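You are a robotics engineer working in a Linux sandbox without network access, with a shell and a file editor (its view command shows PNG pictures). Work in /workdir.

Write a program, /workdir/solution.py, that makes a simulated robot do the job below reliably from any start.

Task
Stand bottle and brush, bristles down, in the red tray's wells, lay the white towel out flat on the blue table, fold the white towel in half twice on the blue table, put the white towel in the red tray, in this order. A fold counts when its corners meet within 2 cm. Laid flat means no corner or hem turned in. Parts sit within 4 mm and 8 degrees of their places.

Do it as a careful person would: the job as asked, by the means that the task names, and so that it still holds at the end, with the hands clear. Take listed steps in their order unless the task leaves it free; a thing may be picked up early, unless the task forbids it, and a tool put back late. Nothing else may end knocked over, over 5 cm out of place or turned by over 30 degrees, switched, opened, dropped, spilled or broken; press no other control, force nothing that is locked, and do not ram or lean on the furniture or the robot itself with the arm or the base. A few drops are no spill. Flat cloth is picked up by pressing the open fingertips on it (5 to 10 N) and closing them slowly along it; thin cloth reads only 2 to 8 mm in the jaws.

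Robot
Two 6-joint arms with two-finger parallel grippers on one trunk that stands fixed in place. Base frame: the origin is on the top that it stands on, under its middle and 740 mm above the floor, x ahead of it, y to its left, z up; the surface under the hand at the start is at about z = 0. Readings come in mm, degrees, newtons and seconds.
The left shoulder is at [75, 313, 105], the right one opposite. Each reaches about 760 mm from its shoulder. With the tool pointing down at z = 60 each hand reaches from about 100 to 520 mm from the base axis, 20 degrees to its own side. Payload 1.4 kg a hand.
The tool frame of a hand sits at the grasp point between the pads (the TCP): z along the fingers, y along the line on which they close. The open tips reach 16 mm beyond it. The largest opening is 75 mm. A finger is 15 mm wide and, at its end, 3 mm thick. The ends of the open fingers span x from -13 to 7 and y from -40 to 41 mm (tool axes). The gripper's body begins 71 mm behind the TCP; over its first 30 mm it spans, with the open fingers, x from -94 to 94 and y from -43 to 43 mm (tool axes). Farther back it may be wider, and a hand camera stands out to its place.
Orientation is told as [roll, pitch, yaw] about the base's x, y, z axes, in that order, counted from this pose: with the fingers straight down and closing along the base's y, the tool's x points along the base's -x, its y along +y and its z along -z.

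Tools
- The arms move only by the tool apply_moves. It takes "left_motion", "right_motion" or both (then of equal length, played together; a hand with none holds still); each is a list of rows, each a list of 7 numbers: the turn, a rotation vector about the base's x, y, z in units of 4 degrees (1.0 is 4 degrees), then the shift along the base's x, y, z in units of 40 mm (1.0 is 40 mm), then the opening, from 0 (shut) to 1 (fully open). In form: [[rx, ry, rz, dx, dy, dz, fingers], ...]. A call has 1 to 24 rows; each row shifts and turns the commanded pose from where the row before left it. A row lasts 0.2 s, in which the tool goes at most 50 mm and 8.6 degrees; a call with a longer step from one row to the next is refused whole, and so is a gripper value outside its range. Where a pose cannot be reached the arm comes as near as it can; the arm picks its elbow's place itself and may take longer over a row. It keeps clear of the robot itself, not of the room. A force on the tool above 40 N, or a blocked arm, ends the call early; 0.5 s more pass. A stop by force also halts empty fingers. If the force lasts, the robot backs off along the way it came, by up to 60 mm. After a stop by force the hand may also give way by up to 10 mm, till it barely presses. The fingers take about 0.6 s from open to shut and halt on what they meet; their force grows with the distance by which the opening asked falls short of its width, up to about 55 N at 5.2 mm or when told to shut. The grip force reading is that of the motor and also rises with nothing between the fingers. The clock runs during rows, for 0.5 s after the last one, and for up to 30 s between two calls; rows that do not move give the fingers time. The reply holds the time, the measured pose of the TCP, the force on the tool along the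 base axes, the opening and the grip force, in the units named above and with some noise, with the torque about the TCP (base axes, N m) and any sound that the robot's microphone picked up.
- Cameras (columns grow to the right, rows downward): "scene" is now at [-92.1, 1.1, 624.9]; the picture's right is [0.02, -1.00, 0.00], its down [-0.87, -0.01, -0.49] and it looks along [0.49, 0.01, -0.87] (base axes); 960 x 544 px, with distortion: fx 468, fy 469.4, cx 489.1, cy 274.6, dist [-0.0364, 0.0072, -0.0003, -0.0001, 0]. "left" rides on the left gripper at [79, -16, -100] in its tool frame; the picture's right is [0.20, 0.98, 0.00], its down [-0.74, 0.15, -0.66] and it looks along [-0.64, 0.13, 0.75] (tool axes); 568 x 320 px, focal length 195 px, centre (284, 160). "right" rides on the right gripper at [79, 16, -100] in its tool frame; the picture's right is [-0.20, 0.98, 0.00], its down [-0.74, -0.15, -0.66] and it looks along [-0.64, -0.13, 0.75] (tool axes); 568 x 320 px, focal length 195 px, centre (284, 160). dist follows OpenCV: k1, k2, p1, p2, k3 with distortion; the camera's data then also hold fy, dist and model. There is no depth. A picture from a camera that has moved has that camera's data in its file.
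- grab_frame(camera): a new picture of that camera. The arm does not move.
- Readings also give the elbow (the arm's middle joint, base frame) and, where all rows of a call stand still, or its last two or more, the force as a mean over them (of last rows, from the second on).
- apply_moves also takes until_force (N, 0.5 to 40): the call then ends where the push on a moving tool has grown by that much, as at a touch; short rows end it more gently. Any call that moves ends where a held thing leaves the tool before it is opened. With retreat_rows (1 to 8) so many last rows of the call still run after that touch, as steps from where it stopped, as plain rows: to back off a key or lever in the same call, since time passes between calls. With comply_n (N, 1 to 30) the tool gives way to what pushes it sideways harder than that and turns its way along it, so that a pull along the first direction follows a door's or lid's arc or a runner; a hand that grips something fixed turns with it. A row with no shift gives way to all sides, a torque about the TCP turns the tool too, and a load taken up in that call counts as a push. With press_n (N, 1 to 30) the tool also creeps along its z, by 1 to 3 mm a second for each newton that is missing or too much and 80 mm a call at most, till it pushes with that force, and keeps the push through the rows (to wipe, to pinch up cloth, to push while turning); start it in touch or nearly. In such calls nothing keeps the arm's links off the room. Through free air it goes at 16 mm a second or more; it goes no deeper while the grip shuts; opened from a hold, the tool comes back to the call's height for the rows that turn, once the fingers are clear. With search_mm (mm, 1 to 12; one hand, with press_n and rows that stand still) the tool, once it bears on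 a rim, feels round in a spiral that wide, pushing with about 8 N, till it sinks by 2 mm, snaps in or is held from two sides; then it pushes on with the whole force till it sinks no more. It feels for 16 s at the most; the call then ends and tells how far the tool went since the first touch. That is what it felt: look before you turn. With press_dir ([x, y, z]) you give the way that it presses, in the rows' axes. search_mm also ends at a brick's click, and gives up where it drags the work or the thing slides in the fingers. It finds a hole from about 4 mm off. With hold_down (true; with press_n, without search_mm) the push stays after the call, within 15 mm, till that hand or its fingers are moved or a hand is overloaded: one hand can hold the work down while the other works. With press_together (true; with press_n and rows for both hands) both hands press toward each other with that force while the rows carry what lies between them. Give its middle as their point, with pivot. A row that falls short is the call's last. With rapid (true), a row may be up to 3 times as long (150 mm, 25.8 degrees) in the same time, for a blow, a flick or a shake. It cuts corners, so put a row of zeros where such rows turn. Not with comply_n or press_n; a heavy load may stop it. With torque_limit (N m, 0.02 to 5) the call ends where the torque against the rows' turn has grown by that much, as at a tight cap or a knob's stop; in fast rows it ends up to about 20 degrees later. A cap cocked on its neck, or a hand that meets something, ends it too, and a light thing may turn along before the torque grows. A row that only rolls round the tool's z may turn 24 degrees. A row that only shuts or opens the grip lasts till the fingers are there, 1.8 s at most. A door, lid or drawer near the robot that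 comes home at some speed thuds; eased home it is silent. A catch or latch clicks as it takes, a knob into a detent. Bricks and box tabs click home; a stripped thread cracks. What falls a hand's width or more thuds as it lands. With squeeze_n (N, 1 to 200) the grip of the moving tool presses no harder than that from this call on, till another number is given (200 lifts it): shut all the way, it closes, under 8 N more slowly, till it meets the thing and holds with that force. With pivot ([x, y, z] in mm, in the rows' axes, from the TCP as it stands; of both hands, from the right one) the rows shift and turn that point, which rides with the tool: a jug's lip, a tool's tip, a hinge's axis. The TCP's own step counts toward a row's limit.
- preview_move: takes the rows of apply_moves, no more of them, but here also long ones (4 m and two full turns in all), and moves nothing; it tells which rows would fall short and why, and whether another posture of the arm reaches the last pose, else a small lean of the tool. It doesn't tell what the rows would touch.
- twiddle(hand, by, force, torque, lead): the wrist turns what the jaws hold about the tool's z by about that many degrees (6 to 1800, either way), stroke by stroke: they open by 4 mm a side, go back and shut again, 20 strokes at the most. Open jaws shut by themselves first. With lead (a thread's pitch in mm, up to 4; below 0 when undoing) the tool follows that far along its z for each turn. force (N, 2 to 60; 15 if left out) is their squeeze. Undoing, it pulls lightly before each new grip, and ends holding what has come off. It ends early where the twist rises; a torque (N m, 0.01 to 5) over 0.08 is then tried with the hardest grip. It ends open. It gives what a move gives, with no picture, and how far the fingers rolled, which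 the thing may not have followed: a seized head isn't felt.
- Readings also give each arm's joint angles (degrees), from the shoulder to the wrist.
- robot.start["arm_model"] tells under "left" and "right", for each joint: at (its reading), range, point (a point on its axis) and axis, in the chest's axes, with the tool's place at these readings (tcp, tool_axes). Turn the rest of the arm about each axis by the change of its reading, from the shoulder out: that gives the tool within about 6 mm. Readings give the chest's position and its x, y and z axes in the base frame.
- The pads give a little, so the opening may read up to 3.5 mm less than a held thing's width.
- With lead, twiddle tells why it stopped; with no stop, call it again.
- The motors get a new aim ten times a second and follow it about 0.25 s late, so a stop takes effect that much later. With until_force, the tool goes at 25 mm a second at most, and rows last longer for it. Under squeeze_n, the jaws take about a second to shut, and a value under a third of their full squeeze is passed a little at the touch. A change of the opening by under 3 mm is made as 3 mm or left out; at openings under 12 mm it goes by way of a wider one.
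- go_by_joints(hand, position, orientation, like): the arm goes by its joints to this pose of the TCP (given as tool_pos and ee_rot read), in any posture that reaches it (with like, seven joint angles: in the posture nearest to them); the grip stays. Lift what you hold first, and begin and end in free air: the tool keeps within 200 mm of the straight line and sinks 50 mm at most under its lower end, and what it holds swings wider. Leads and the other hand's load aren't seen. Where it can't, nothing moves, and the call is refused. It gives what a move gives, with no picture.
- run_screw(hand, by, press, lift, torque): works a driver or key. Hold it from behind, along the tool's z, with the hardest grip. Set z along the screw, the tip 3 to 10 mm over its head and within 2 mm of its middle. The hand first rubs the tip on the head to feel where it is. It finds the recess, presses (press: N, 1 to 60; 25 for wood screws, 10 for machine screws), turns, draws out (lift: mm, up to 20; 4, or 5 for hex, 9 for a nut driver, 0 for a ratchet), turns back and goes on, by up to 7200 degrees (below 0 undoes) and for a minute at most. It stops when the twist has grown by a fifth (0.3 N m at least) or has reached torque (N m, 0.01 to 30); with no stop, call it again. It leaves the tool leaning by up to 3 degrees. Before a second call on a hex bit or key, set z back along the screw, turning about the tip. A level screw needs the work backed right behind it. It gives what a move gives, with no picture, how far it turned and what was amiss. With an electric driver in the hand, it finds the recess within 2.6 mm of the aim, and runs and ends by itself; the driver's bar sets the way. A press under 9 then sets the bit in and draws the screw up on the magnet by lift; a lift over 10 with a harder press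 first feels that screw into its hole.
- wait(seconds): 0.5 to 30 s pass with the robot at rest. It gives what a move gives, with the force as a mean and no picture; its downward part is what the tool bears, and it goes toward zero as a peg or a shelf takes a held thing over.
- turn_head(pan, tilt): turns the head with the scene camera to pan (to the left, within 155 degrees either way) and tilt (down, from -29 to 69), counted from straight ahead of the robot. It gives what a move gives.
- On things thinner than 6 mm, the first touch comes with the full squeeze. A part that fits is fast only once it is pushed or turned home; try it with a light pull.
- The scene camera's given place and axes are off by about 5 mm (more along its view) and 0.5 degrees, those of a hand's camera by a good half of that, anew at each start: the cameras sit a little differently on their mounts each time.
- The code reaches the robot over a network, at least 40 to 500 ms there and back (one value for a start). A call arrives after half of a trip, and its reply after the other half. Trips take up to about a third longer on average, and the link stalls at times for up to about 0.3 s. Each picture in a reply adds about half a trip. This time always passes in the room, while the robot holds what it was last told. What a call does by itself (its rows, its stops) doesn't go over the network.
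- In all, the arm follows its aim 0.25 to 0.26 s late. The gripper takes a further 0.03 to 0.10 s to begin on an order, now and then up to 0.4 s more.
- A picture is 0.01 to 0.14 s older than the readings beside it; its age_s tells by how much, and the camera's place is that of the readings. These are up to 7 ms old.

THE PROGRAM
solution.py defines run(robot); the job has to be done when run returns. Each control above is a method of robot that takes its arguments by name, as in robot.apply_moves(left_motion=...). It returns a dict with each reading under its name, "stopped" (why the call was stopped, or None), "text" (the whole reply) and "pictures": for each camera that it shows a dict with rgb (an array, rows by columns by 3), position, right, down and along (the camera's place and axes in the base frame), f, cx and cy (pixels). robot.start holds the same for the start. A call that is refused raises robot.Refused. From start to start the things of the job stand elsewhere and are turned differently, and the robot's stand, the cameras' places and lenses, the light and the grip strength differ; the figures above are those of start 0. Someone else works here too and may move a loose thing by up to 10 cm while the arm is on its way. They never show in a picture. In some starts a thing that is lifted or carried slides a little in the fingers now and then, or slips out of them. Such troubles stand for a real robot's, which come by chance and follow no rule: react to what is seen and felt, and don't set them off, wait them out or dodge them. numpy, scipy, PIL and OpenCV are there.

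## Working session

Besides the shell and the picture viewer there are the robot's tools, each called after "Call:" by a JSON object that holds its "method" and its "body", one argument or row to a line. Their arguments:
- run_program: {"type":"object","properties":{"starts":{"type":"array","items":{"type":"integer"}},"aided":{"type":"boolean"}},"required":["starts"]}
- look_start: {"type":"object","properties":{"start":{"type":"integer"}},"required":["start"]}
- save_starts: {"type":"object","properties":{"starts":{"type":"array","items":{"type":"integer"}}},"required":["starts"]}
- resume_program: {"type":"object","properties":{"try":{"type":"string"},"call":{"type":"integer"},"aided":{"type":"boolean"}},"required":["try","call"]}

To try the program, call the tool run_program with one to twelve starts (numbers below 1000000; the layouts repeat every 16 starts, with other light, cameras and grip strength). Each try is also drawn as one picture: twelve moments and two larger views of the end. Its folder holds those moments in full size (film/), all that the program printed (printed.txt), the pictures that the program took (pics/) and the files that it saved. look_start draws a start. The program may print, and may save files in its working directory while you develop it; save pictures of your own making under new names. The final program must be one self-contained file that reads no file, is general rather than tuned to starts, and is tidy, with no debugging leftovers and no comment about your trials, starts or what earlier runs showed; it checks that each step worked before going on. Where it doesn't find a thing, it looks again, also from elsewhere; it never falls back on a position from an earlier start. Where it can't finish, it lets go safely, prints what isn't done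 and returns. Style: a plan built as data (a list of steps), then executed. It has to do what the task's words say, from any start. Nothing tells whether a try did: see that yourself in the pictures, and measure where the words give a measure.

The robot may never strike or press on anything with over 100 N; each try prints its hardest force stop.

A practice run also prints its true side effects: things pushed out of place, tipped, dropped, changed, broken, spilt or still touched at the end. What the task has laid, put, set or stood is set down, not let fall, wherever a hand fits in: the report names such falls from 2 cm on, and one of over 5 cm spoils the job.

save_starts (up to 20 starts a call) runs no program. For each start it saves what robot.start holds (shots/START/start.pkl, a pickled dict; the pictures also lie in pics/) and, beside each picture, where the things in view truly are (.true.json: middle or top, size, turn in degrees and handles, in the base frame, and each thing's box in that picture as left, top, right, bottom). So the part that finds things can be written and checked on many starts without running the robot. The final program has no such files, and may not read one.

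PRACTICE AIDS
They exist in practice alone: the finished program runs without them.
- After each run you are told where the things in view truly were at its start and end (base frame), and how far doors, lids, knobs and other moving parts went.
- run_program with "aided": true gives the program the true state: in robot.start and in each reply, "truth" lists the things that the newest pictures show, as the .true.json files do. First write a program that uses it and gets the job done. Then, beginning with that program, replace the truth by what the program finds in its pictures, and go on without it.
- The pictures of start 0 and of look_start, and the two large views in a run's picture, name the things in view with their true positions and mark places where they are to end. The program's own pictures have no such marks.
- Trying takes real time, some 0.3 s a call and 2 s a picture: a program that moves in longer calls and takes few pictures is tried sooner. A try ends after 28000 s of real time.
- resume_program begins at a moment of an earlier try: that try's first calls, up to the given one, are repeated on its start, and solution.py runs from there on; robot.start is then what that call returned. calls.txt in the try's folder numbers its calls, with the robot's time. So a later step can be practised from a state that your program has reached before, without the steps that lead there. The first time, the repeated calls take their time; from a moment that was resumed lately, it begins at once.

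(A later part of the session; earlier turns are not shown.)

View /tmp/m0.png

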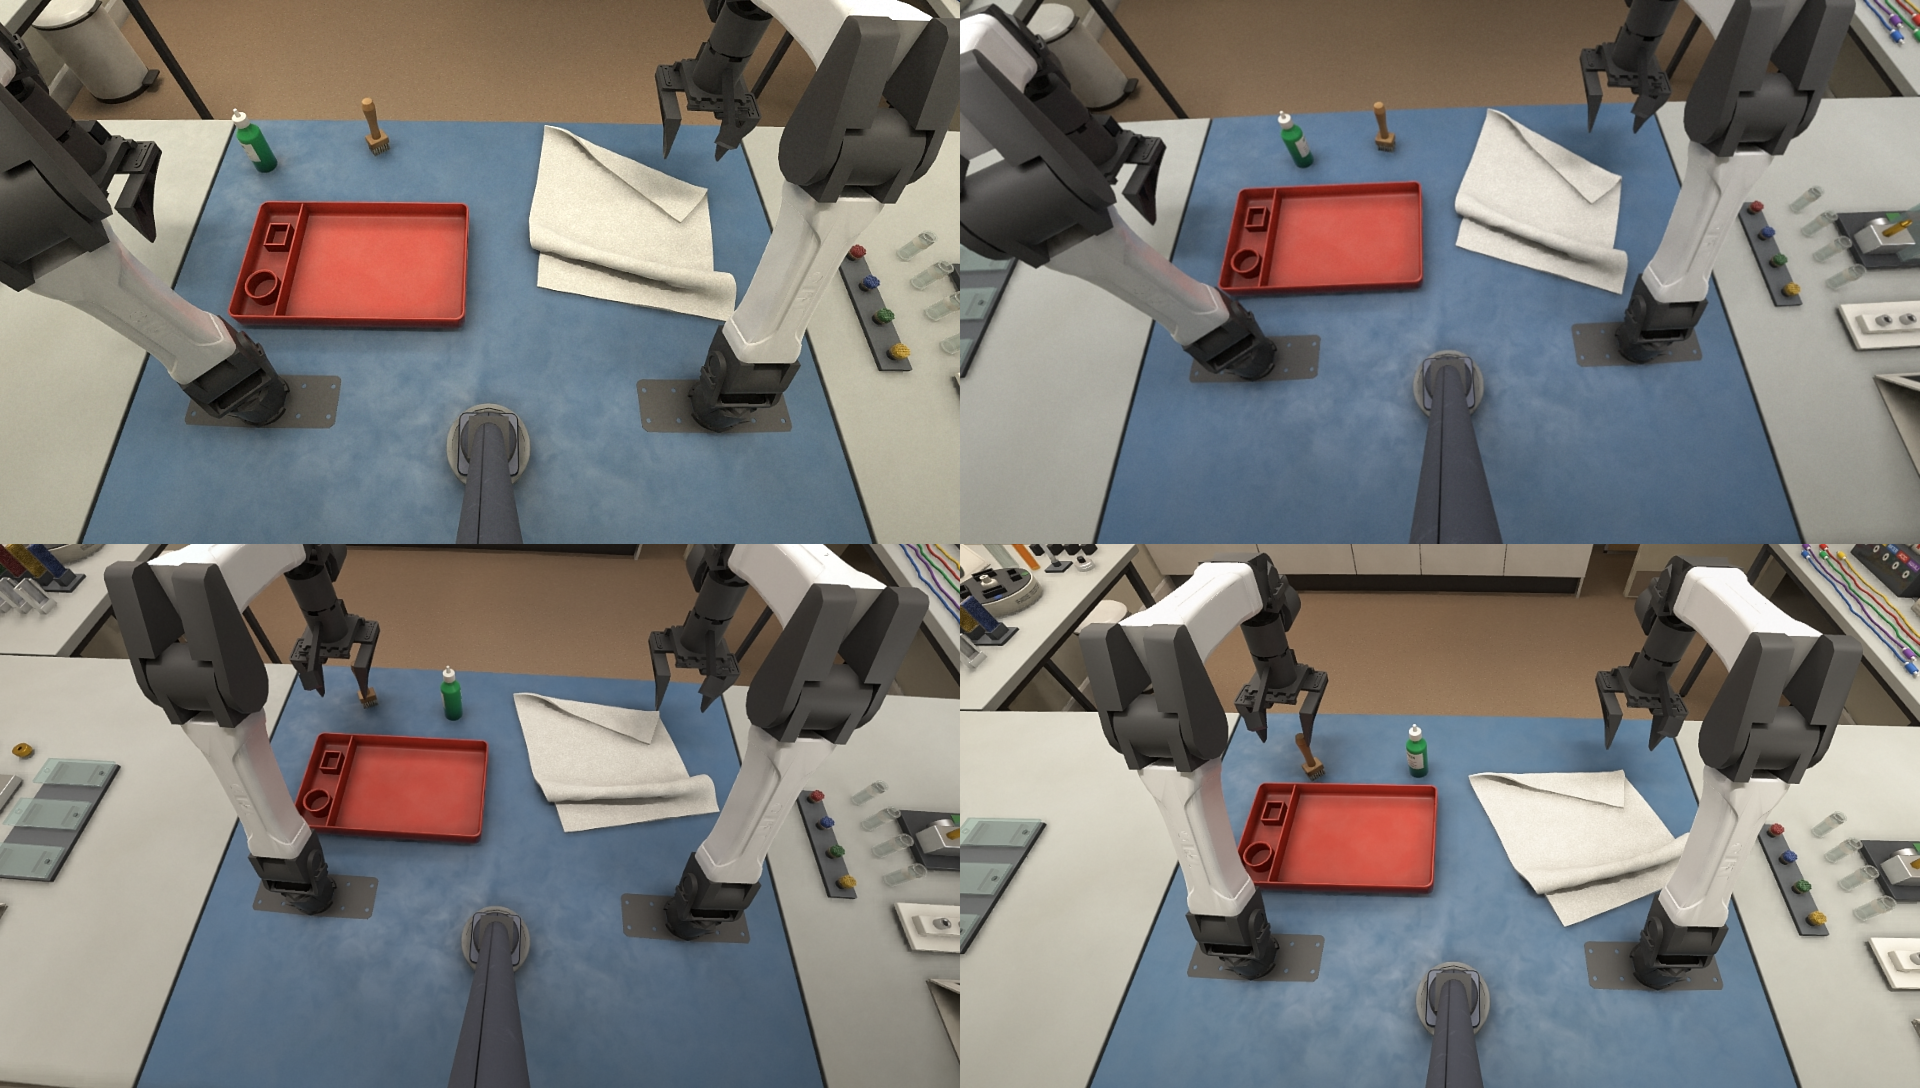

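View /tmp/m1.png

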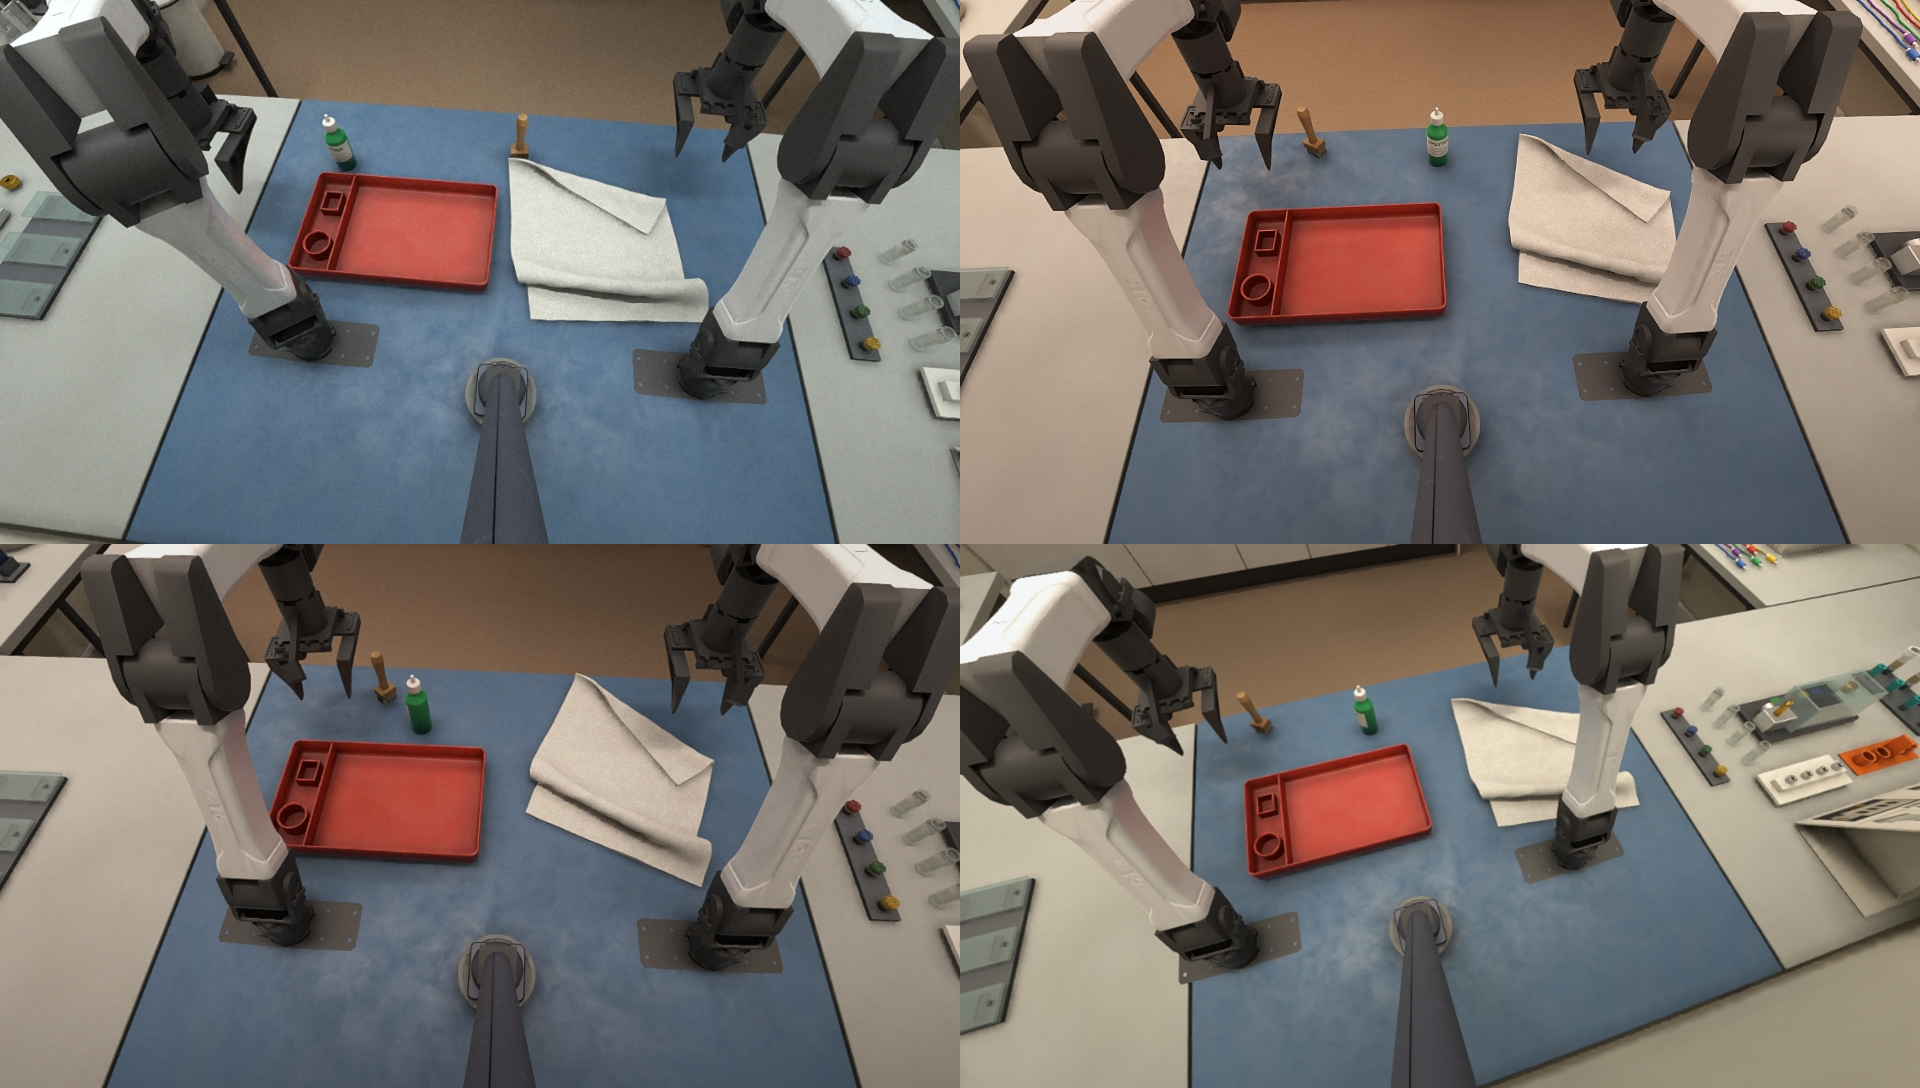

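View /tmp/m2.png

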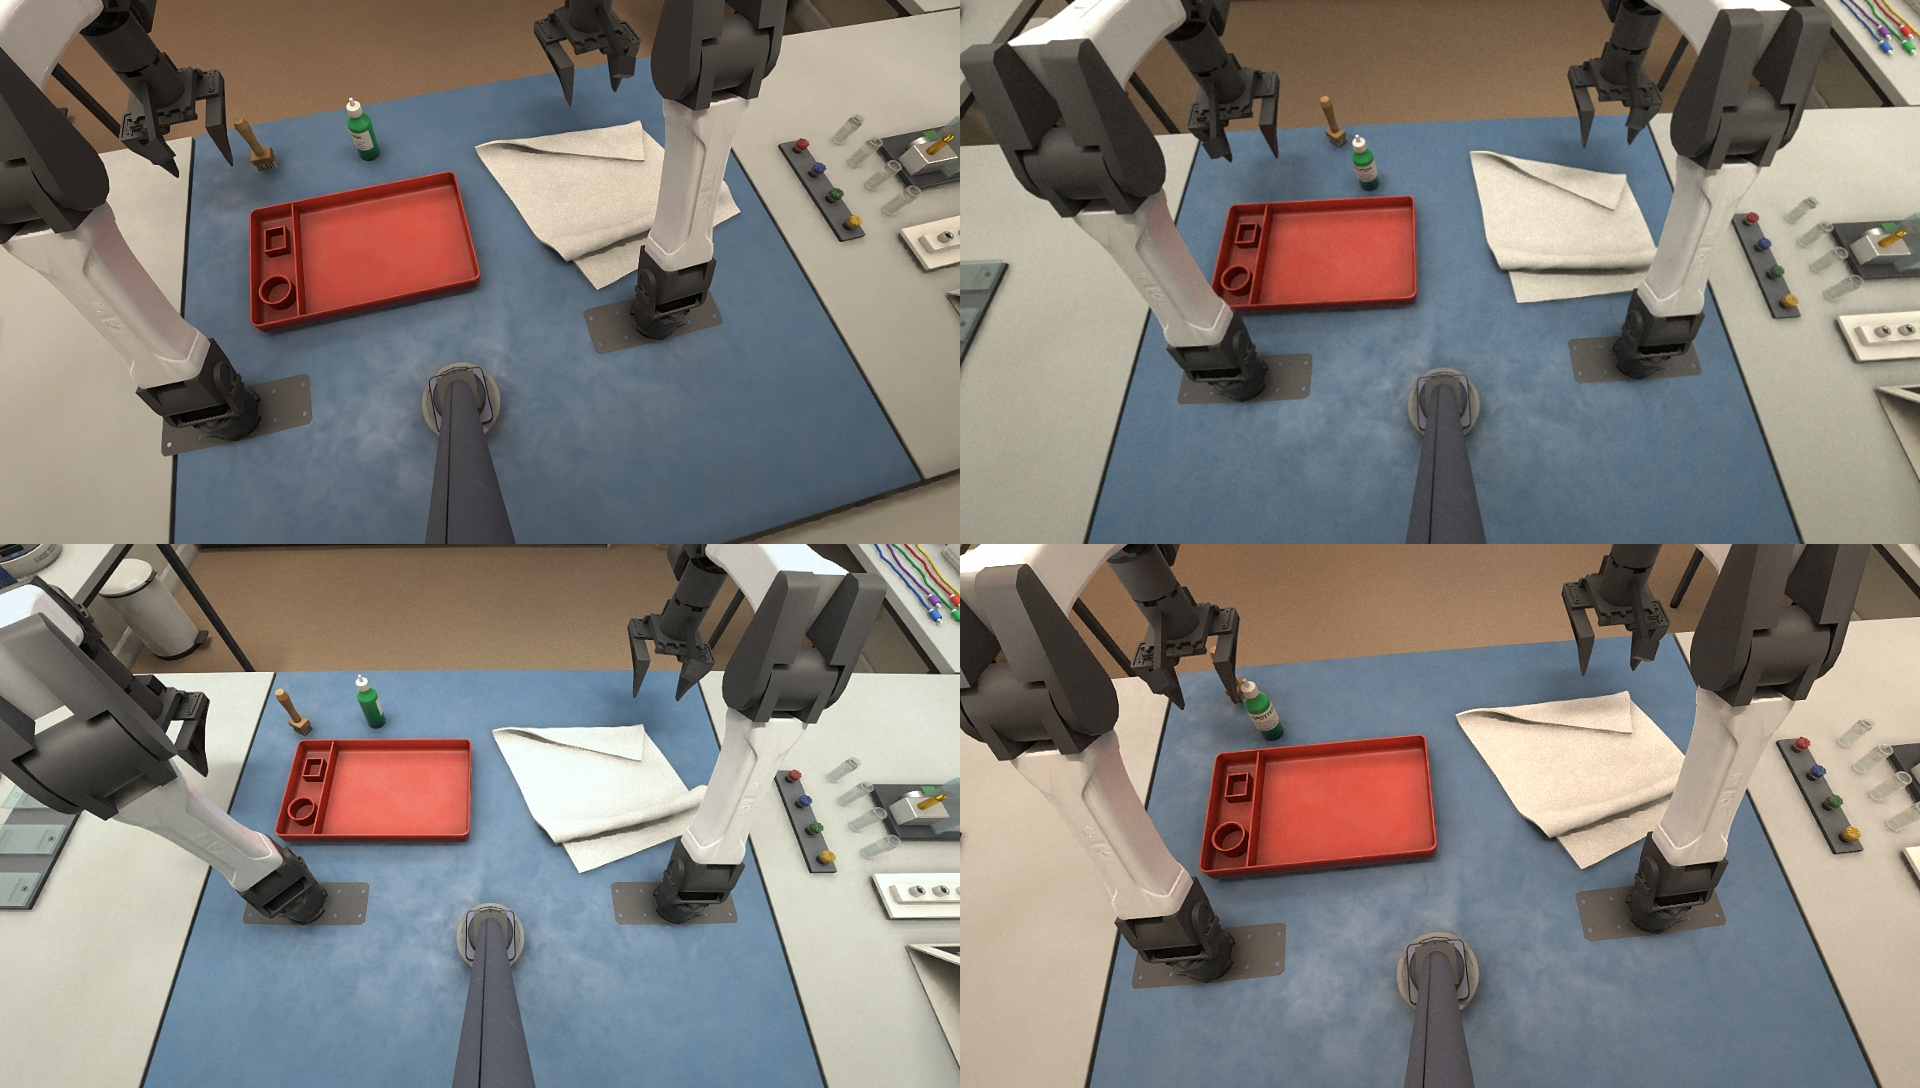

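View /tmp/m3.png

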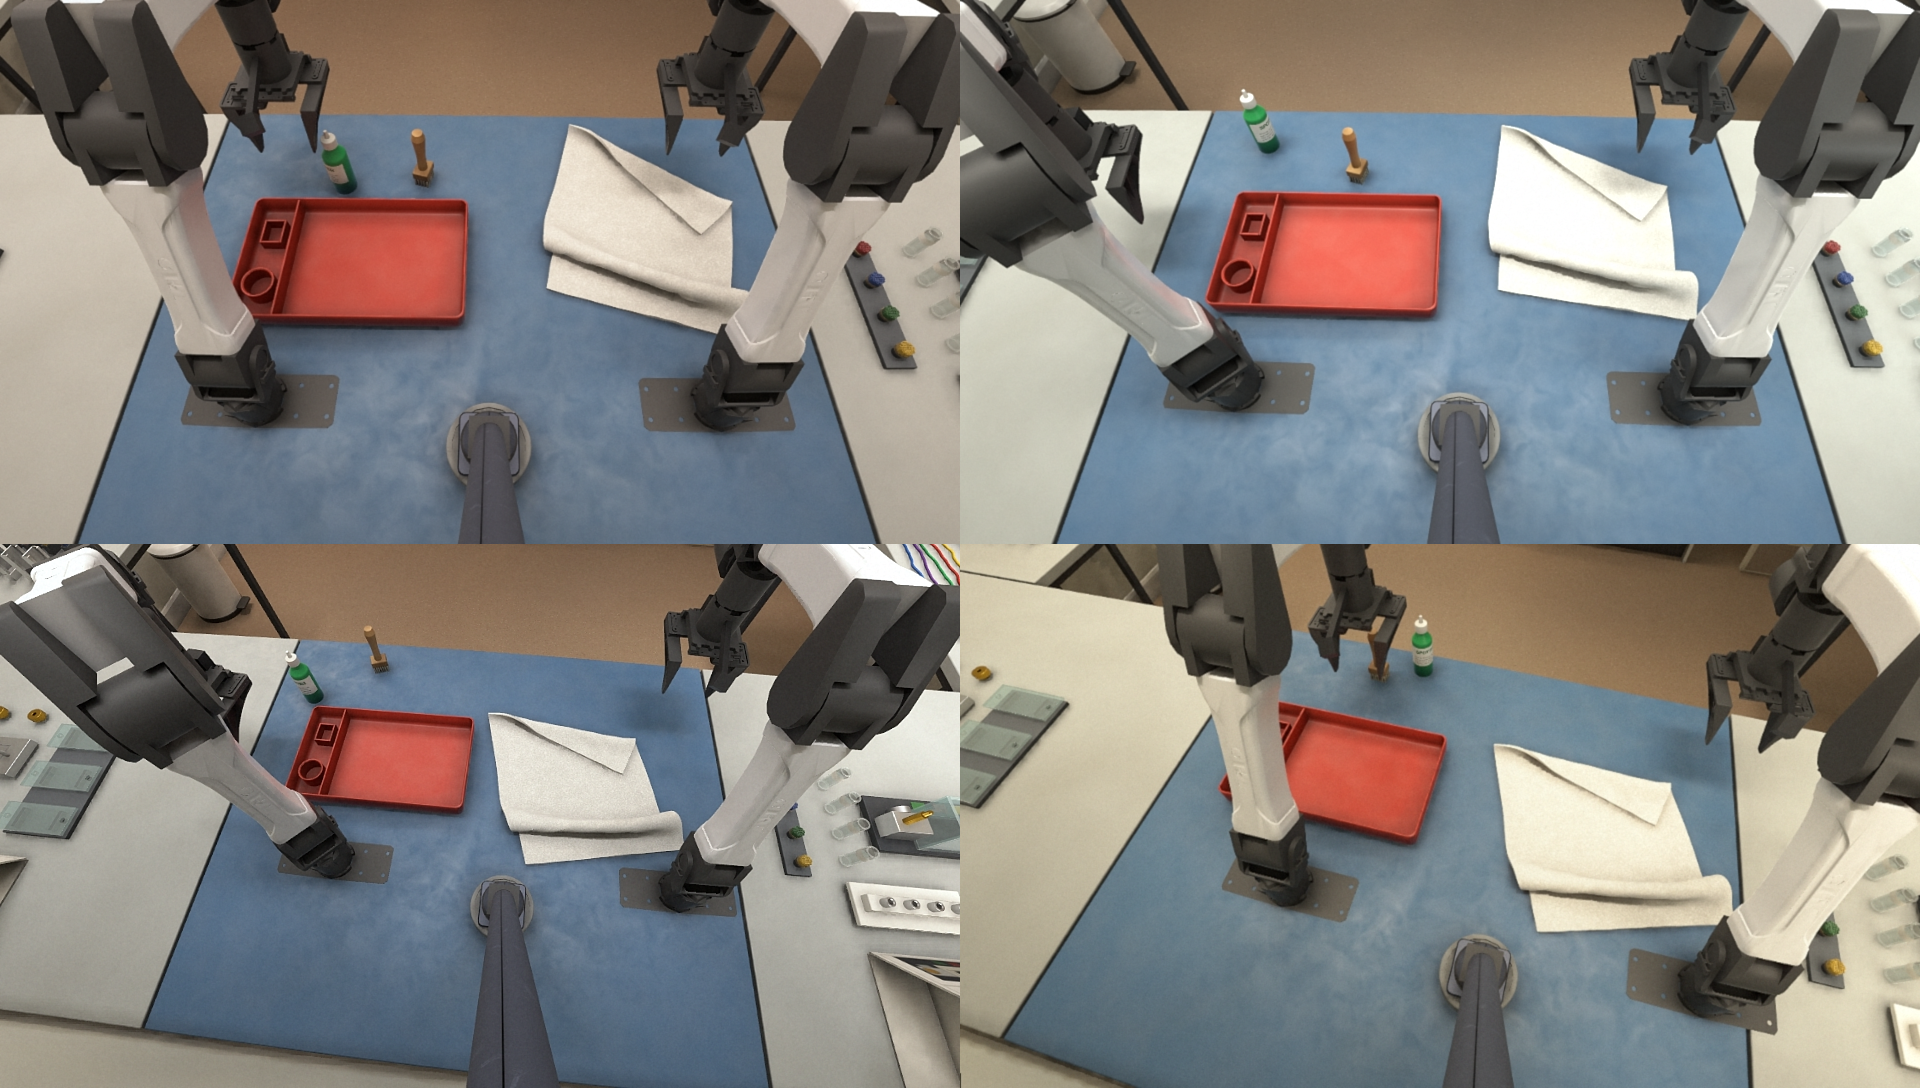

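```bash
cd /workdir; python3 -c "
import json,pickle
for s in range(16):
    t=json.load(open(f'shots/{s}/pics/000_scene.true.json'))['things']
    d=pickle.load(open(f'shots/{s}/start.pkl','rb'))
    p=d['pictures']['scene']
    print('==',s,'cam',p['position'],p['f'],d['head pan, tilt'],'L',d['left_tool_pos'],'R',d['right_tool_pos'], d['arm_model']['left']['point'][0], d['arm_model']['right']['point'][0], d['chest position'])
    for x in t:
        n=x['name']
        if 'bottle' in n or 'brush' in n: print('  ',n[:7],x['centre'],x['size'],x['yaw'],end=';')
        elif 'towel' in n: print('\n   towel',x['own_corners'],x['top_z'],x['lies_open'])
        elif n=='red tray' and 'centre' in x: print('   tray',x['centre'],x['size'],x['yaw'])
        elif n=='blue table': print('   table',x['top'],x['size'],x['yaw'],end='')
"

```

```text
== 0 cam [-92.1   1.1 624.9] 468.0 [0.9, 60.5] L [242.9, 493.9, 120.5] R [396.5, -295.4, 124.8] [60.0, 300.0, -40.9] [60.0, -300.0, -40.9] [-0.2, 0.1, 105.1]
   green s [471.0, 396.0, 62.0] [38.0, 38.0, 124.0] 180.0;   tamping [511.0, 201.0, 53.0] [26.0, 34.0, 106.0] -144.0;
   towel [[350.0, -307.0, 9.0], [555.0, -96.0, 18.0], [234.0, -71.0, 3.0], [179.0, -355.0, 3.0]] 42.0 0.67
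   table [265.0, 10.0, 0.0] [920.0, 620.0] -90.0   tray [265.0, 200.0, 18.0] [330.0, 200.0, 35.0] 90.0
== 1 cam [-97.3  -2.7 620.2] 404.9 [-2.4, 64.6] L [257.0, 481.0, 120.8] R [397.3, -296.0, 124.6] [60.0, 300.0, -40.9] [60.0, -300.0, -40.9] [-0.1, -0.0, 105.1]
   green s [452.0, 267.0, 62.0] [38.0, 38.0, 124.0] 42.0;   tamping [479.0, 104.0, 53.0] [26.0, 34.0, 106.0] 165.0;
   towel [[318.0, -276.0, 9.0], [557.0, -104.0, 18.0], [245.0, -23.0, 3.0], [141.0, -293.0, 3.0]] 42.0 0.67
   table [265.0, 10.0, 0.0] [920.0, 620.0] -90.0   tray [265.0, 200.0, 18.0] [330.0, 200.0, 35.0] 90.0
== 2 cam [-96.1   4.  621.4] 384.4 [3.6, 63.5] L [391.4, 295.8, 122.0] R [396.9, -295.6, 123.8] [60.0, 300.0, -40.9] [60.0, -300.0, -40.9] [-0.2, -0.1, 105.0]
   green s [456.0, 115.0, 62.0] [38.0, 38.0, 124.0] 118.0;   tamping [476.0, 297.0, 53.0] [26.0, 34.0, 106.0] 25.0;
   towel [[397.0, -282.0, 9.0], [503.0, -8.0, 18.0], [198.0, -110.0, 3.0], [258.0, -394.0, 3.0]] 42.0 0.67
   table [265.0, 10.0, 0.0] [920.0, 620.0] -90.0   tray [265.0, 200.0, 18.0] [330.0, 200.0, 35.0] 90.0
== 3 cam [-88.5   1.7 628.6] 410.0 [1.3, 57.4] L [397.8, 295.9, 120.7] R [396.6, -295.5, 124.4] [60.0, 300.0, -40.9] [60.0, -300.0, -40.9] [-0.0, 0.2, 105.0]
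   green s [426.0, 75.0, 62.0] [38.0, 38.0, 124.0] -162.0;   tamping [414.0, 279.0, 53.0] [26.0, 34.0, 106.0] -138.0;
   towel [[341.0, -310.0, 9.0], [401.0, -22.0, 18.0], [116.0, -173.0, 3.0], [222.0, -443.0, 3.0]] 42.0 0.67
   table [265.0, 10.0, 0.0] [920.0, 620.0] -90.0   tray [265.0, 200.0, 18.0] [330.0, 200.0, 35.0] 90.0
== 4 cam [-96.3   5.9 621.3] 411.2 [5.2, 63.6] L [257.9, 476.2, 126.6] R [396.3, -295.4, 124.3] [60.0, 300.0, -40.9] [60.0, -300.0, -40.9] [0.1, -0.0, 104.8]
   green s [413.0, 335.0, 62.0] [38.0, 38.0, 124.0] -110.0;   tamping [459.0, 2.0, 53.0] [26.0, 34.0, 106.0] 8.0;
   towel [[302.0, -236.0, 9.0], [442.0, 22.0, 19.0], [127.0, -39.0, 3.0], [149.0, -328.0, 3.0]] 42.0 0.67
   table [265.0, 10.0, 0.0] [920.0, 620.0] -90.0   tray [265.0, 200.0, 18.0] [330.0, 200.0, 35.0] 90.0
== 5 cam [-93.6  -3.6 623.6] 422.1 [-3.2, 61.6] L [396.1, 296.0, 120.5] R [397.0, -296.1, 123.8] [60.0, 300.0, -40.9] [60.0, -300.0, -40.9] [-0.0, 0.2, 105.1]
   green s [493.0, -15.0, 62.0] [38.0, 38.0, 124.0] -85.0;   tamping [527.0, 221.0, 53.0] [26.0, 34.0, 106.0] -32.0;
   towel [[321.0, -377.0, 9.0], [538.0, -178.0, 18.0], [219.0, -135.0, 3.0], [147.0, -416.0, 3.0]] 42.0 0.67
   table [265.0, -40.0, 0.0] [920.0, 620.0] -90.0   tray [265.0, 150.0, 18.0] [330.0, 200.0, 35.0] 90.0
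== 6 cam [-93.7   3.8 623.6] 440.5 [3.3, 61.6] L [397.0, 295.5, 120.4] R [396.8, -296.2, 124.4] [60.0, 300.0, -40.9] [60.0, -300.0, -40.9] [-0.1, 0.1, 105.0]
   green s [431.0, 157.0, 62.0] [38.0, 38.0, 124.0] 112.0;   tamping [498.0, 232.0, 53.0] [26.0, 34.0, 106.0] -131.0;
   towel [[324.0, -291.0, 9.0], [569.0, -129.0, 18.0], [260.0, -36.0, 3.0], [146.0, -302.0, 3.0]] 42.0 0.67
   table [265.0, 10.0, 0.0] [920.0, 620.0] -90.0   tray [265.0, 200.0, 18.0] [330.0, 200.0, 35.0] 90.0
== 7 cam [-99.3 -17.9 620.7] 354.4 [-16.4, 64.2] L [397.0, 295.4, 126.5] R [392.9, -295.5, 125.7] [60.0, 300.0, -40.9] [60.0, -300.0, -40.9] [-0.0, 0.1, 105.0]
   green s [450.0, 3.0, 62.0] [38.0, 38.0, 124.0] 151.0;   tamping [516.0, 230.0, 53.0] [26.0, 34.0, 106.0] -33.0;
   towel [[280.0, -415.0, 9.0], [468.0, -189.0, 18.0], [146.0, -188.0, 3.0], [112.0, -476.0, 3.0]] 42.0 0.67
   table [265.0, -90.0, 0.0] [920.0, 620.0] -90.0   tray [265.0, 100.0, 18.0] [330.0, 200.0, 35.0] 90.0
== 8 cam [-99.  -14.8 620.3] 449.2 [-13.6, 64.5] L [396.2, 295.4, 121.7] R [397.6, -295.4, 124.7] [60.0, 300.0, -40.9] [60.0, -300.0, -40.9] [-0.1, -0.1, 105.0]
   green s [464.0, 70.0, 62.0] [38.0, 38.0, 124.0] -161.0;   tamping [482.0, 248.0, 53.0] [26.0, 34.0, 106.0] 1.0;
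   towel [[329.0, -391.0, 9.0], [418.0, -111.0, 18.0], [119.0, -232.0, 3.0], [197.0, -511.0, 3.0]] 42.0 0.66
   table [265.0, -90.0, 0.0] [920.0, 620.0] -90.0   tray [265.0, 100.0, 18.0] [330.0, 200.0, 35.0] 90.0
== 9 cam [-95.9  -3.8 621.6] 411.7 [-3.4, 63.4] L [398.0, 295.5, 127.6] R [397.0, -295.8, 124.5] [60.0, 300.0, -40.9] [60.0, -300.0, -40.9] [-0.1, 0.0, 105.1]
   green s [423.0, 122.0, 62.0] [38.0, 38.0, 124.0] -107.0;   tamping [537.0, 190.0, 53.0] [26.0, 34.0, 106.0] 138.0;
   towel [[330.0, -330.0, 9.0], [477.0, -75.0, 18.0], [160.0, -129.0, 3.0], [175.0, -418.0, 3.0]] 42.0 0.66
   table [265.0, 10.0, 0.0] [920.0, 620.0] -90.0   tray [265.0, 200.0, 18.0] [330.0, 200.0, 35.0] 90.0
== 10 cam [-9.600e+01  5.000e-01  6.213e+02] 388.5 [0.4, 63.6] L [241.0, 496.2, 121.1] R [398.8, -295.8, 124.4] [60.0, 300.0, -40.9] [60.0, -300.0, -40.9] [0.1, -0.0, 105.0]
   green s [436.0, 232.0, 62.0] [38.0, 38.0, 124.0] 79.0;   tamping [416.0, 381.0, 53.0] [26.0, 34.0, 106.0] 150.0;
   towel [[331.0, -292.0, 9.0], [397.0, -5.0, 18.0], [109.0, -149.0, 3.0], [209.0, -421.0, 3.0]] 42.0 0.67
   table [265.0, 10.0, 0.0] [920.0, 620.0] -90.0   tray [265.0, 200.0, 18.0] [330.0, 200.0, 35.0] 90.0
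== 11 cam [-95.6  -6.7 621.9] 458.9 [-5.9, 63.0] L [397.1, 295.3, 124.1] R [395.7, -296.4, 124.6] [60.0, 300.0, -40.9] [60.0, -300.0, -40.9] [-0.0, -0.1, 105.1]
   green s [423.0, 241.0, 62.0] [38.0, 38.0, 124.0] -60.0;   tamping [512.0, 304.0, 53.0] [26.0, 34.0, 106.0] 76.0;
   towel [[349.0, -356.0, 9.0], [411.0, -68.0, 18.0], [125.0, -217.0, 3.0], [230.0, -487.0, 3.0]] 42.0 0.67
   table [265.0, -40.0, 0.0] [920.0, 620.0] -90.0   tray [265.0, 150.0, 18.0] [330.0, 200.0, 35.0] 90.0
== 12 cam [-93.6   0.  623.5] 477.1 [0.0, 61.7] L [397.1, 295.5, 120.7] R [396.6, -295.7, 124.4] [60.0, 300.0, -40.9] [60.0, -300.0, -40.9] [0.1, 0.0, 104.9]
   green s [416.0, 241.0, 62.0] [38.0, 38.0, 124.0] -156.0;   tamping [432.0, 111.0, 53.0] [26.0, 34.0, 106.0] -105.0;
   towel [[321.0, -329.0, 9.0], [544.0, -138.0, 18.0], [227.0, -83.0, 3.0], [146.0, -362.0, 3.0]] 42.0 0.67
   table [265.0, 10.0, 0.0] [920.0, 620.0] -90.0   tray [265.0, 200.0, 18.0] [330.0, 200.0, 35.0] 90.0
== 13 cam [-93.8   3.  623.4] 466.8 [2.6, 61.8] L [245.5, 490.0, 120.2] R [397.0, -296.0, 124.5] [60.0, 300.0, -40.9] [60.0, -300.0, -40.9] [0.1, -0.0, 104.9]
   green s [494.0, 352.0, 62.0] [38.0, 38.0, 124.0] -1.0;   tamping [427.0, 180.0, 53.0] [26.0, 34.0, 106.0] 75.0;
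   towel [[340.0, -286.0, 9.0], [536.0, -66.0, 18.0], [214.0, -54.0, 3.0], [171.0, -341.0, 3.0]] 42.0 0.67
   table [265.0, 10.0, 0.0] [920.0, 620.0] -90.0   tray [265.0, 200.0, 18.0] [330.0, 200.0, 35.0] 90.0
== 14 cam [-100.2    6.3  618.2] 361.7 [6.1, 66.6] L [208.1, 518.0, 118.6] R [394.5, -295.4, 128.6] [60.0, 300.0, -40.9] [60.0, -300.0, -40.9] [0.1, 0.1, 105.2]
   green s [414.0, 442.0, 62.0] [38.0, 38.0, 124.0] -119.0;   tamping [508.0, 315.0, 53.0] [26.0, 34.0, 106.0] 20.0;
   towel [[279.0, -212.0, 9.0], [391.0, 60.0, 18.0], [83.0, -36.0, 3.0], [138.0, -321.0, 3.0]] 42.0 0.67
   table [265.0, 60.0, 0.0] [920.0, 620.0] -90.0   tray [265.0, 250.0, 18.0] [330.0, 200.0, 35.0] 90.0
== 15 cam [-96.1  16.7 623.2] 435.7 [14.6, 62.0] L [396.4, 295.8, 121.0] R [398.4, -295.7, 124.1] [60.0, 300.0, -40.9] [60.0, -300.0, -40.9] [-0.1, 0.0, 104.9]
   green s [537.0, 229.0, 62.0] [38.0, 38.0, 124.0] -44.0;   tamping [499.0, 307.0, 53.0] [26.0, 34.0, 106.0] 177.0;
   towel [[295.0, -226.0, 9.0], [380.0, 56.0, 18.0], [83.0, -69.0, 3.0], [165.0, -348.0, 3.0]] 42.0 0.67
   table [265.0, 110.0, 0.0] [920.0, 620.0] -90.0   tray [265.0, 300.0, 18.0] [330.0, 200.0, 35.0] 90.0
```

```bash
mkdir -p /workdir/dev; cd /workdir; cat > dev/kin.py <<'E'
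import numpy as np, pickle
from scipy.spatial.transform import Rotation as Ro
from scipy.optimize import least_squares
R0=np.diag([-1.,1,-1])
class Arm:
    def __init__(s,m,chest):
        idx=[0,1,3,4,5,6]
        s.at=np.array(m['at'])[idx]; s.rng=np.array(m['range'])[idx]
        s.pt=np.array(m['point'])[idx]+chest; s.ax=np.array(m['axis'])[idx]
        s.ax/=np.linalg.norm(s.ax,axis=1)[:,None]
        s.tcp=np.array(m['tcp'])+chest; s.R=np.array(m['tool_axes']).T
    def fk(s,q,all=False):
        R=np.eye(3);t=np.zeros(3);pts=[]
        for i in range(6):
            pts.append(R@s.pt[i]+t)
            r=Ro.from_rotvec(s.ax[i]*np.radians(q[i]-s.at[i])).as_matrix()
            t=t+R@(s.pt[i]-r@s.pt[i]);R=R@r
        if all: return R@s.tcp+t,R@s.R,np.array(pts)
        return R@s.tcp+t,R@s.R
    def ik(s,p,R,q0=None):
        if q0 is None:
            q0=s.at.copy()
        def f(q):
            a,b=s.fk(q); return np.r_[a-p,200*Ro.from_matrix(b@R.T).as_rotvec()]
        r=least_squares(f,np.clip(q0,s.rng[:,0]+.1,s.rng[:,1]-.1),bounds=(s.rng[:,0],s.rng[:,1]),max_nfev=40)
        return r.x,np.linalg.norm(r.fun)
def tool(az,tilt,roll=0):
    return (Ro.from_euler('z',az,degrees=True)*Ro.from_euler('y',-tilt,degrees=True)).as_matrix()@R0@Ro.from_euler('z',roll,degrees=True).as_matrix()
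def load(s=0):
    d=pickle.load(open(f'/workdir/shots/{s}/start.pkl','rb'))
    return {h:Arm(d['arm_model'][h],np.array(d['chest position'])) for h in('left','right')},d
E
python3 -c "
import sys; sys.path.insert(0,'dev')
from kin import *
A,d=load(2)
a=A['right']
print(a.fk([0,0,90,90,90,0],True))
print(A['left'].fk([0,0,90,90,90,0],True))
print(a.fk([0,0,90,0,90,0],True))
for z in (10,50,100,200,300,400):
  for tilt in (-20,0,15,30,45,60,90):
    ok=[];q=None
    for r in range(60,800,20):
        q,e=a.ik(np.array([60+r,-300,z]),tool(0,tilt),q)
        if e<1: ok.append(r)
    print(z,tilt,(min(ok),max(ok)) if ok else None,end=' | ')
  print()
"
python3 -c "
from PIL import Image
a=Image.open('shots/0/pics/000_left.png').crop((0,0,284,260)).resize((852,780),Image.LANCZOS)
b=Image.open('shots/0/pics/000_scene.png').crop((215,90,415,340)).resize((624,780),Image.LANCZOS)
W=Image.new('RGB',(1476,780));W.paste(a,(0,0));W.paste(b,(852,0));W.save('/tmp/a.png')"

```

```text
(array([ 280.80823264, -300.10722421,  188.76262338]), array([[-1.00002648e+00,  9.99362034e-05,  4.35487178e-05],
       [ 1.22333967e-04,  1.00002968e+00, -2.34399114e-05],
       [-4.20645865e-05, -2.97475620e-05, -9.99956068e-01]]), array([[  59.8       , -300.1       ,   64.1       ],
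       [  79.80096769, -300.06406584,  105.        ],
       [  79.71279877, -300.09312458,  369.04533963],
       [ 324.78859748, -300.05621775,  428.9995849 ],
       [ 364.26890328, -300.17040149,  355.0172734 ],
       [ 324.72638107, -300.1189783 ,  319.68334787]]))
(array([280.77390196, 299.91113032, 188.73998597]), array([[-9.99977529e-01,  1.09630537e-04, -2.98538290e-05],
       [ 4.45471439e-05,  1.00002311e+00, -2.42060097e-05],
       [ 1.09421747e-05, -9.16992163e-06, -9.99991329e-01]]), array([[ 59.8       , 299.9       ,  64.1       ],
       [ 79.80093773, 299.85010254, 105.        ],
       [ 79.85788044, 299.88837603, 369.04305576],
       [324.84098634, 299.87803747, 429.03461943],
       [364.27282764, 299.85853435, 354.98065592],
       [324.81926311, 299.87698322, 319.69289734]]))
(array([ 565.02555884, -300.10814259,  385.01922023]), array([[ 4.20649713e-05,  3.29789242e-05,  9.99956068e-01],
       [ 1.19102479e-04,  1.00002968e+00, -2.66708950e-05],
       [-1.00002648e+00,  9.67048412e-05,  4.35487935e-05]]), array([[  59.8       , -300.1       ,   64.1       ],
       [  79.80096769, -300.06406584,  105.        ],
       [  79.71279877, -300.09312458,  369.04533963],
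       [ 324.78859748, -300.05621775,  428.9995849 ],
       [ 398.77090862, -300.17051297,  468.47989107],
       [ 434.10483431, -300.11933173,  428.9373687 ]]))
10 -20 (60, 360) | 10 0 (60, 460) | 10 15 (60, 520) | 10 30 (60, 600) | 10 45 (140, 660) | 10 60 (260, 700) | 10 90 (520, 760) | 
50 -20 (60, 320) | 50 0 (60, 440) | 50 15 (60, 520) | 50 30 (60, 580) | 50 45 (120, 640) | 50 60 (180, 700) | 50 90 (460, 760) | 
100 -20 (60, 240) | 100 0 (60, 400) | 100 15 (60, 480) | 100 30 (60, 560) | 100 45 (80, 620) | 100 60 (160, 700) | 100 90 (340, 760) | 
200 -20 None | 200 0 None | 200 15 (140, 400) | 200 30 (80, 500) | 200 45 (60, 580) | 200 60 (60, 640) | 200 90 (260, 740) | 
300 -20 None | 300 0 None | 300 15 None | 300 30 (240, 340) | 300 45 (120, 480) | 300 60 (60, 580) | 300 90 (100, 700) | 
400 -20 None | 400 0 None | 400 15 None | 400 30 None | 400 45 None | 400 60 (140, 440) | 400 90 (60, 640) | 
```

View /tmp/a.png

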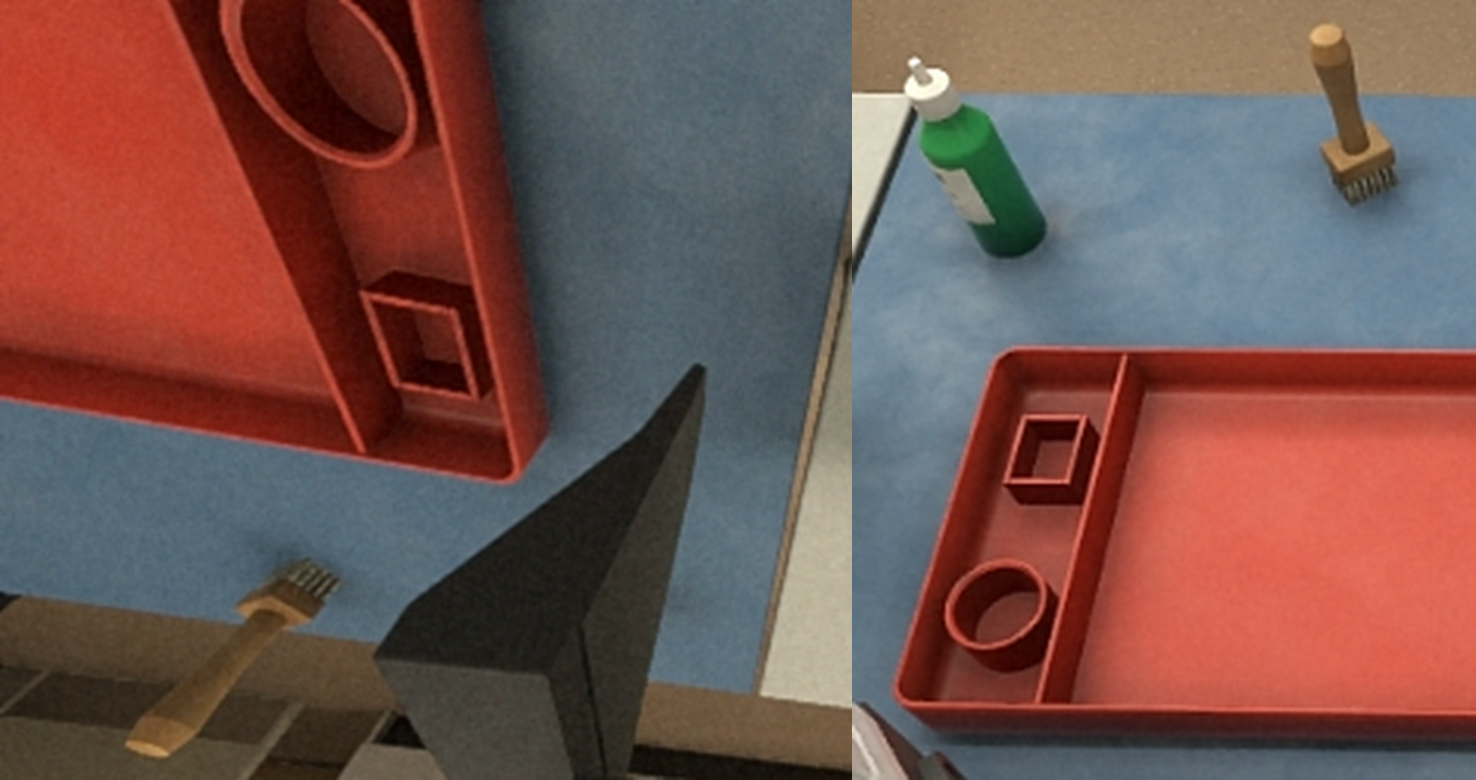

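```bash
cd /workdir; cat > solution.py <<'E'
import numpy as np, time, pickle
from scipy.spatial.transform import Rotation as Ro
def show(tag,r):
    print(tag, r['clock'], r['stopped'], 'L',r['left_tool_pos'],r['left_ee_rot'],r['left_contact_force'],'R',r['right_tool_pos'],r['right_ee_rot'],r['right_contact_force'],list(r.get('pictures',{}).keys()), round(time.time()-T0,1))
def run(robot):
    global T0
    T0=time.time()
    print([a for a in dir(robot) if not a.startswith('_')])
    show('start',robot.start)
    z=[0,0,0,0,0,0,1]
    for i in range(2):
        r=robot.apply_moves(left_motion=[z]*2,right_motion=[z]*2); show('still',r)
    print(r['text']); print(r.keys())
    r=robot.apply_moves(left_motion=[[0,-1.5,0,0,0,.5,1]]*5,right_motion=[[0,-1.5,0,0,0,.5,1]]*5); show('up100 tilt30',r)
    r=robot.wait(seconds=1); show('wait',r)
    r=robot.apply_moves(left_motion=[z]*2,right_motion=[z]*2); show('still',r)
    r=robot.apply_moves(right_motion=[[0,0,0,-.5,0,0,1]]*5); show('x-100',r)
    r=robot.apply_moves(right_motion=[[0,0,0,.5,0,0,1]]*5); show('x+100',r)
    for i in range(4):
        r=robot.apply_moves(right_motion=[[0,0,0,0,.05,0,1]]*1); show('y+2',r)
    for i in range(4):
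        r=robot.apply_moves(right_motion=[[0,0,0,0,0,.05,1]]*1); show('z+2',r)
    r=robot.preview_move(right_motion=[[0,0,0,10,0,0,1]]); print(r['text'])
    r=robot.grab_frame(camera='right'); print(r['text'],r.keys()); print(time.time()-T0)
    r=robot.grab_frame(camera='scene'); print(time.time()-T0)
    r=robot.go_by_joints(hand='left',position=[200,300,200],orientation=[0,-30,0]); show('joints',r); print(r['text'])
    r=robot.grab_frame(camera='left'); print(time.time()-T0)
    r=robot.turn_head(pan=-15,tilt=55); show('head',r); print(r['text'])
    r=robot.grab_frame(camera='scene'); print(time.time()-T0)
E
```

```text
(no output)
```

Call:
{"method": "run_program", "body": {
  "starts": [0]
}}

```text
start 0: the program ran to its end; ended at 24 s after 22 calls; force stops 0; side effects: none; picture: runs/002_start0/film.png
truly, at the start (base frame, mm): green spotter bottle middle [471.0, 396.0, 62.0], turned 180.0 degrees; tamping brush middle [511.0, 201.0, 53.0], turned -144.0 degrees; white towel middle [343.0, -215.0, 9.0], its own corners [[350.0, -307.0, 9.0], [555.0, -96.0, 18.0], [234.0, -71.0, 3.0], [179.0, -355.0, 3.0]], 67% lying open; blue table top [265.0, 10.0, 0.0], turned -90.0 degrees; red tray top [265.0, 168.0, 4.0], turned 90.0 degrees; red tray middle [265.0, 200.0, 18.0], turned 90.0 degrees; red carpet disc middle [291.0, -570.0, 24.0], turned 90.0 degrees; blue carpet disc middle [237.0, -570.0, 24.0], turned 90.0 degrees; clear press plate middle [255.0, 830.0, 20.0], turned 90.0 degrees; disc stand middle [210.0, -570.0, 9.0], turned 90.0 degrees; clear press plate middle [165.0, 830.0, 20.0], turned 90.0 degrees; green carpet disc middle [183.0, -570.0, 24.0], turned 90.0 degrees; plate board middle [165.0, 830.0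, 9.0], turned 90.0 degrees; collecting vial middle [300.0, -665.0, 28.0], turned 90.0 degrees; yellow carpet disc middle [129.0, -570.0, 24.0], turned 90.0 degrees; collecting vial middle [248.0, -665.0, 28.0], turned 90.0 degrees
truly, at the end (base frame, mm): green spotter bottle middle [471.0, 396.0, 62.0], turned 180.0 degrees; tamping brush middle [511.0, 201.0, 53.0], turned -144.0 degrees; white towel middle [343.0, -215.0, 9.0], its own corners [[350.0, -307.0, 9.0], [555.0, -96.0, 18.0], [234.0, -71.0, 3.0], [179.0, -355.0, 3.0]], 67% lying open; blue table top [265.0, 10.0, 0.0], turned -90.0 degrees; red tray top [265.0, 168.0, 4.0], turned 90.0 degrees; red tray middle [265.0, 200.0, 18.0], turned 90.0 degrees; disc stand middle [210.0, -570.0, 9.0], turned 90.0 degrees; yellow carpet disc middle [129.0, -570.0, 24.0], turned 90.0 degrees
5.7] [0.8, -28.9, 0.2] [-0.2, -0.8, -1.3] [] 12.8
z+2 16.4 None L [243.1, 495.2, 216.6] [-0.1, -29.0, 0.5] [1.0, -0.7, -0.1] R [395.0, -287.2, 228.4] [0.8, -29.3, 0.2] [-2.5, -1.0, -3.7] [] 13.5
z+2 17.5 None L [243.1, 495.2, 216.6] [0.0, -29.0, 0.5] [0.0, 0.7, -0.8] R [395.4, -287.5, 230.6] [0.8, -29.3, 0.2] [-1.8, 0.5, -2.0] [] 14.2
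z+2 18.6 None L [243.1, 495.2, 216.7] [0.0, -29.0, 0.5] [0.3, -0.3, -0.9] R [395.9, -287.4, 232.4] [0.8, -29.3, 0.2] [-2.4, -0.6, -2.5] [] 16.0
right hand would fall short: row 1 (row 1: joint 4 at its end (1 is at the shoulder); short by 268.0 mm and 0.0 degrees; no clear posture reaches the last pose from here)
taken dict_keys(['stopped', 'text', 'taken', 'pictures'])
17.593087434768677
19.198086738586426
joints 21.4 None L [199.6, 300.3, 201.9] [0.0, -29.9, -0.2] [0.0, 3.3, 2.7] R [396.0, -287.3, 232.6] [0.8, -29.4, 0.3] [-1.9, -0.2, -2.8] [] 20.6
clock: 21.4
left_tool_pos: [199.6, 300.3, 201.9]
left_ee_rot: [0.0, -29.9, -0.2]
left_contact_force: [0.0, 3.3, 2.7]
left_wrist_torque: [-0.01, 0.04, -0.06]
left_opening: 75.1
left_finger_force: 0.0
left_joint angles: [-0.4, -42.2, 0.0, 114.5, 77.8, 89.6, -0.6]
left_elbow: [-96.9, 298.9, 301.0]
right_tool_pos: [396.0, -287.3, 232.6]
right_ee_rot: [0.8, -29.4, 0.3]
right_contact_force: [-1.9, -0.2, -2.8]
right_wrist_torque: [0.01, 0.01, 0.0]
right_opening: 75.1
right_finger_force: 0.0
right_joint angles: [2.0, 0.6, 0.0, 81.2, 68.9, 90.1, 1.5]
right_elbow: [83.0, -299.2, 369.0]
chest position: [-0.2, 0.1, 105.1]
chest axes: [[1.0, 0.0, 0.0], [0.0, 1.0, 0.0], [0.0, 0.0, 1.0]]
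head pan, tilt: [0.9, 60.5]
21.385010480880737
head 23.2 None L [199.4, 300.1, 202.0] [-0.1, -29.9, -0.3] [0.0, 2.3, 2.0] R [396.0, -287.3, 232.6] [0.8, -29.4, 0.3] [-2.9, -1.5, -1.7] [] 22.2
clock: 23.2
left_tool_pos: [199.4, 300.1, 202.0]
left_ee_rot: [-0.1, -29.9, -0.3]
left_contact_force: [0.0, 2.3, 2.0]
left_wrist_torque: [0.0, 0.03, -0.04]
left_opening: 75.1
left_finger_force: 0.0
left_joint angles: [-0.4, -42.2, 0.0, 114.5, 77.8, 89.6, -0.6]
left_elbow: [-97.0, 298.9, 300.0]
right_tool_pos: [396.0, -287.3, 232.6]
right_ee_rot: [0.8, -29.4, 0.3]
right_contact_force: [-2.9, -1.5, -1.7]
right_wrist_torque: [0.06, -0.04, 0.03]
right_opening: 75.1
right_finger_force: 0.1
right_joint angles: [2.0, 0.6, 0.0, 81.1, 68.9, 90.1, 1.5]
right_elbow: [83.0, -299.2, 369.0]
chest position: [-0.2, 0.1, 105.1]
chest axes: [[1.0, 0.0, 0.0], [0.0, 1.0, 0.0], [0.0, 0.0, 1.0]]
head pan, tilt: [-14.9, 55.0]
24.220150470733643
```

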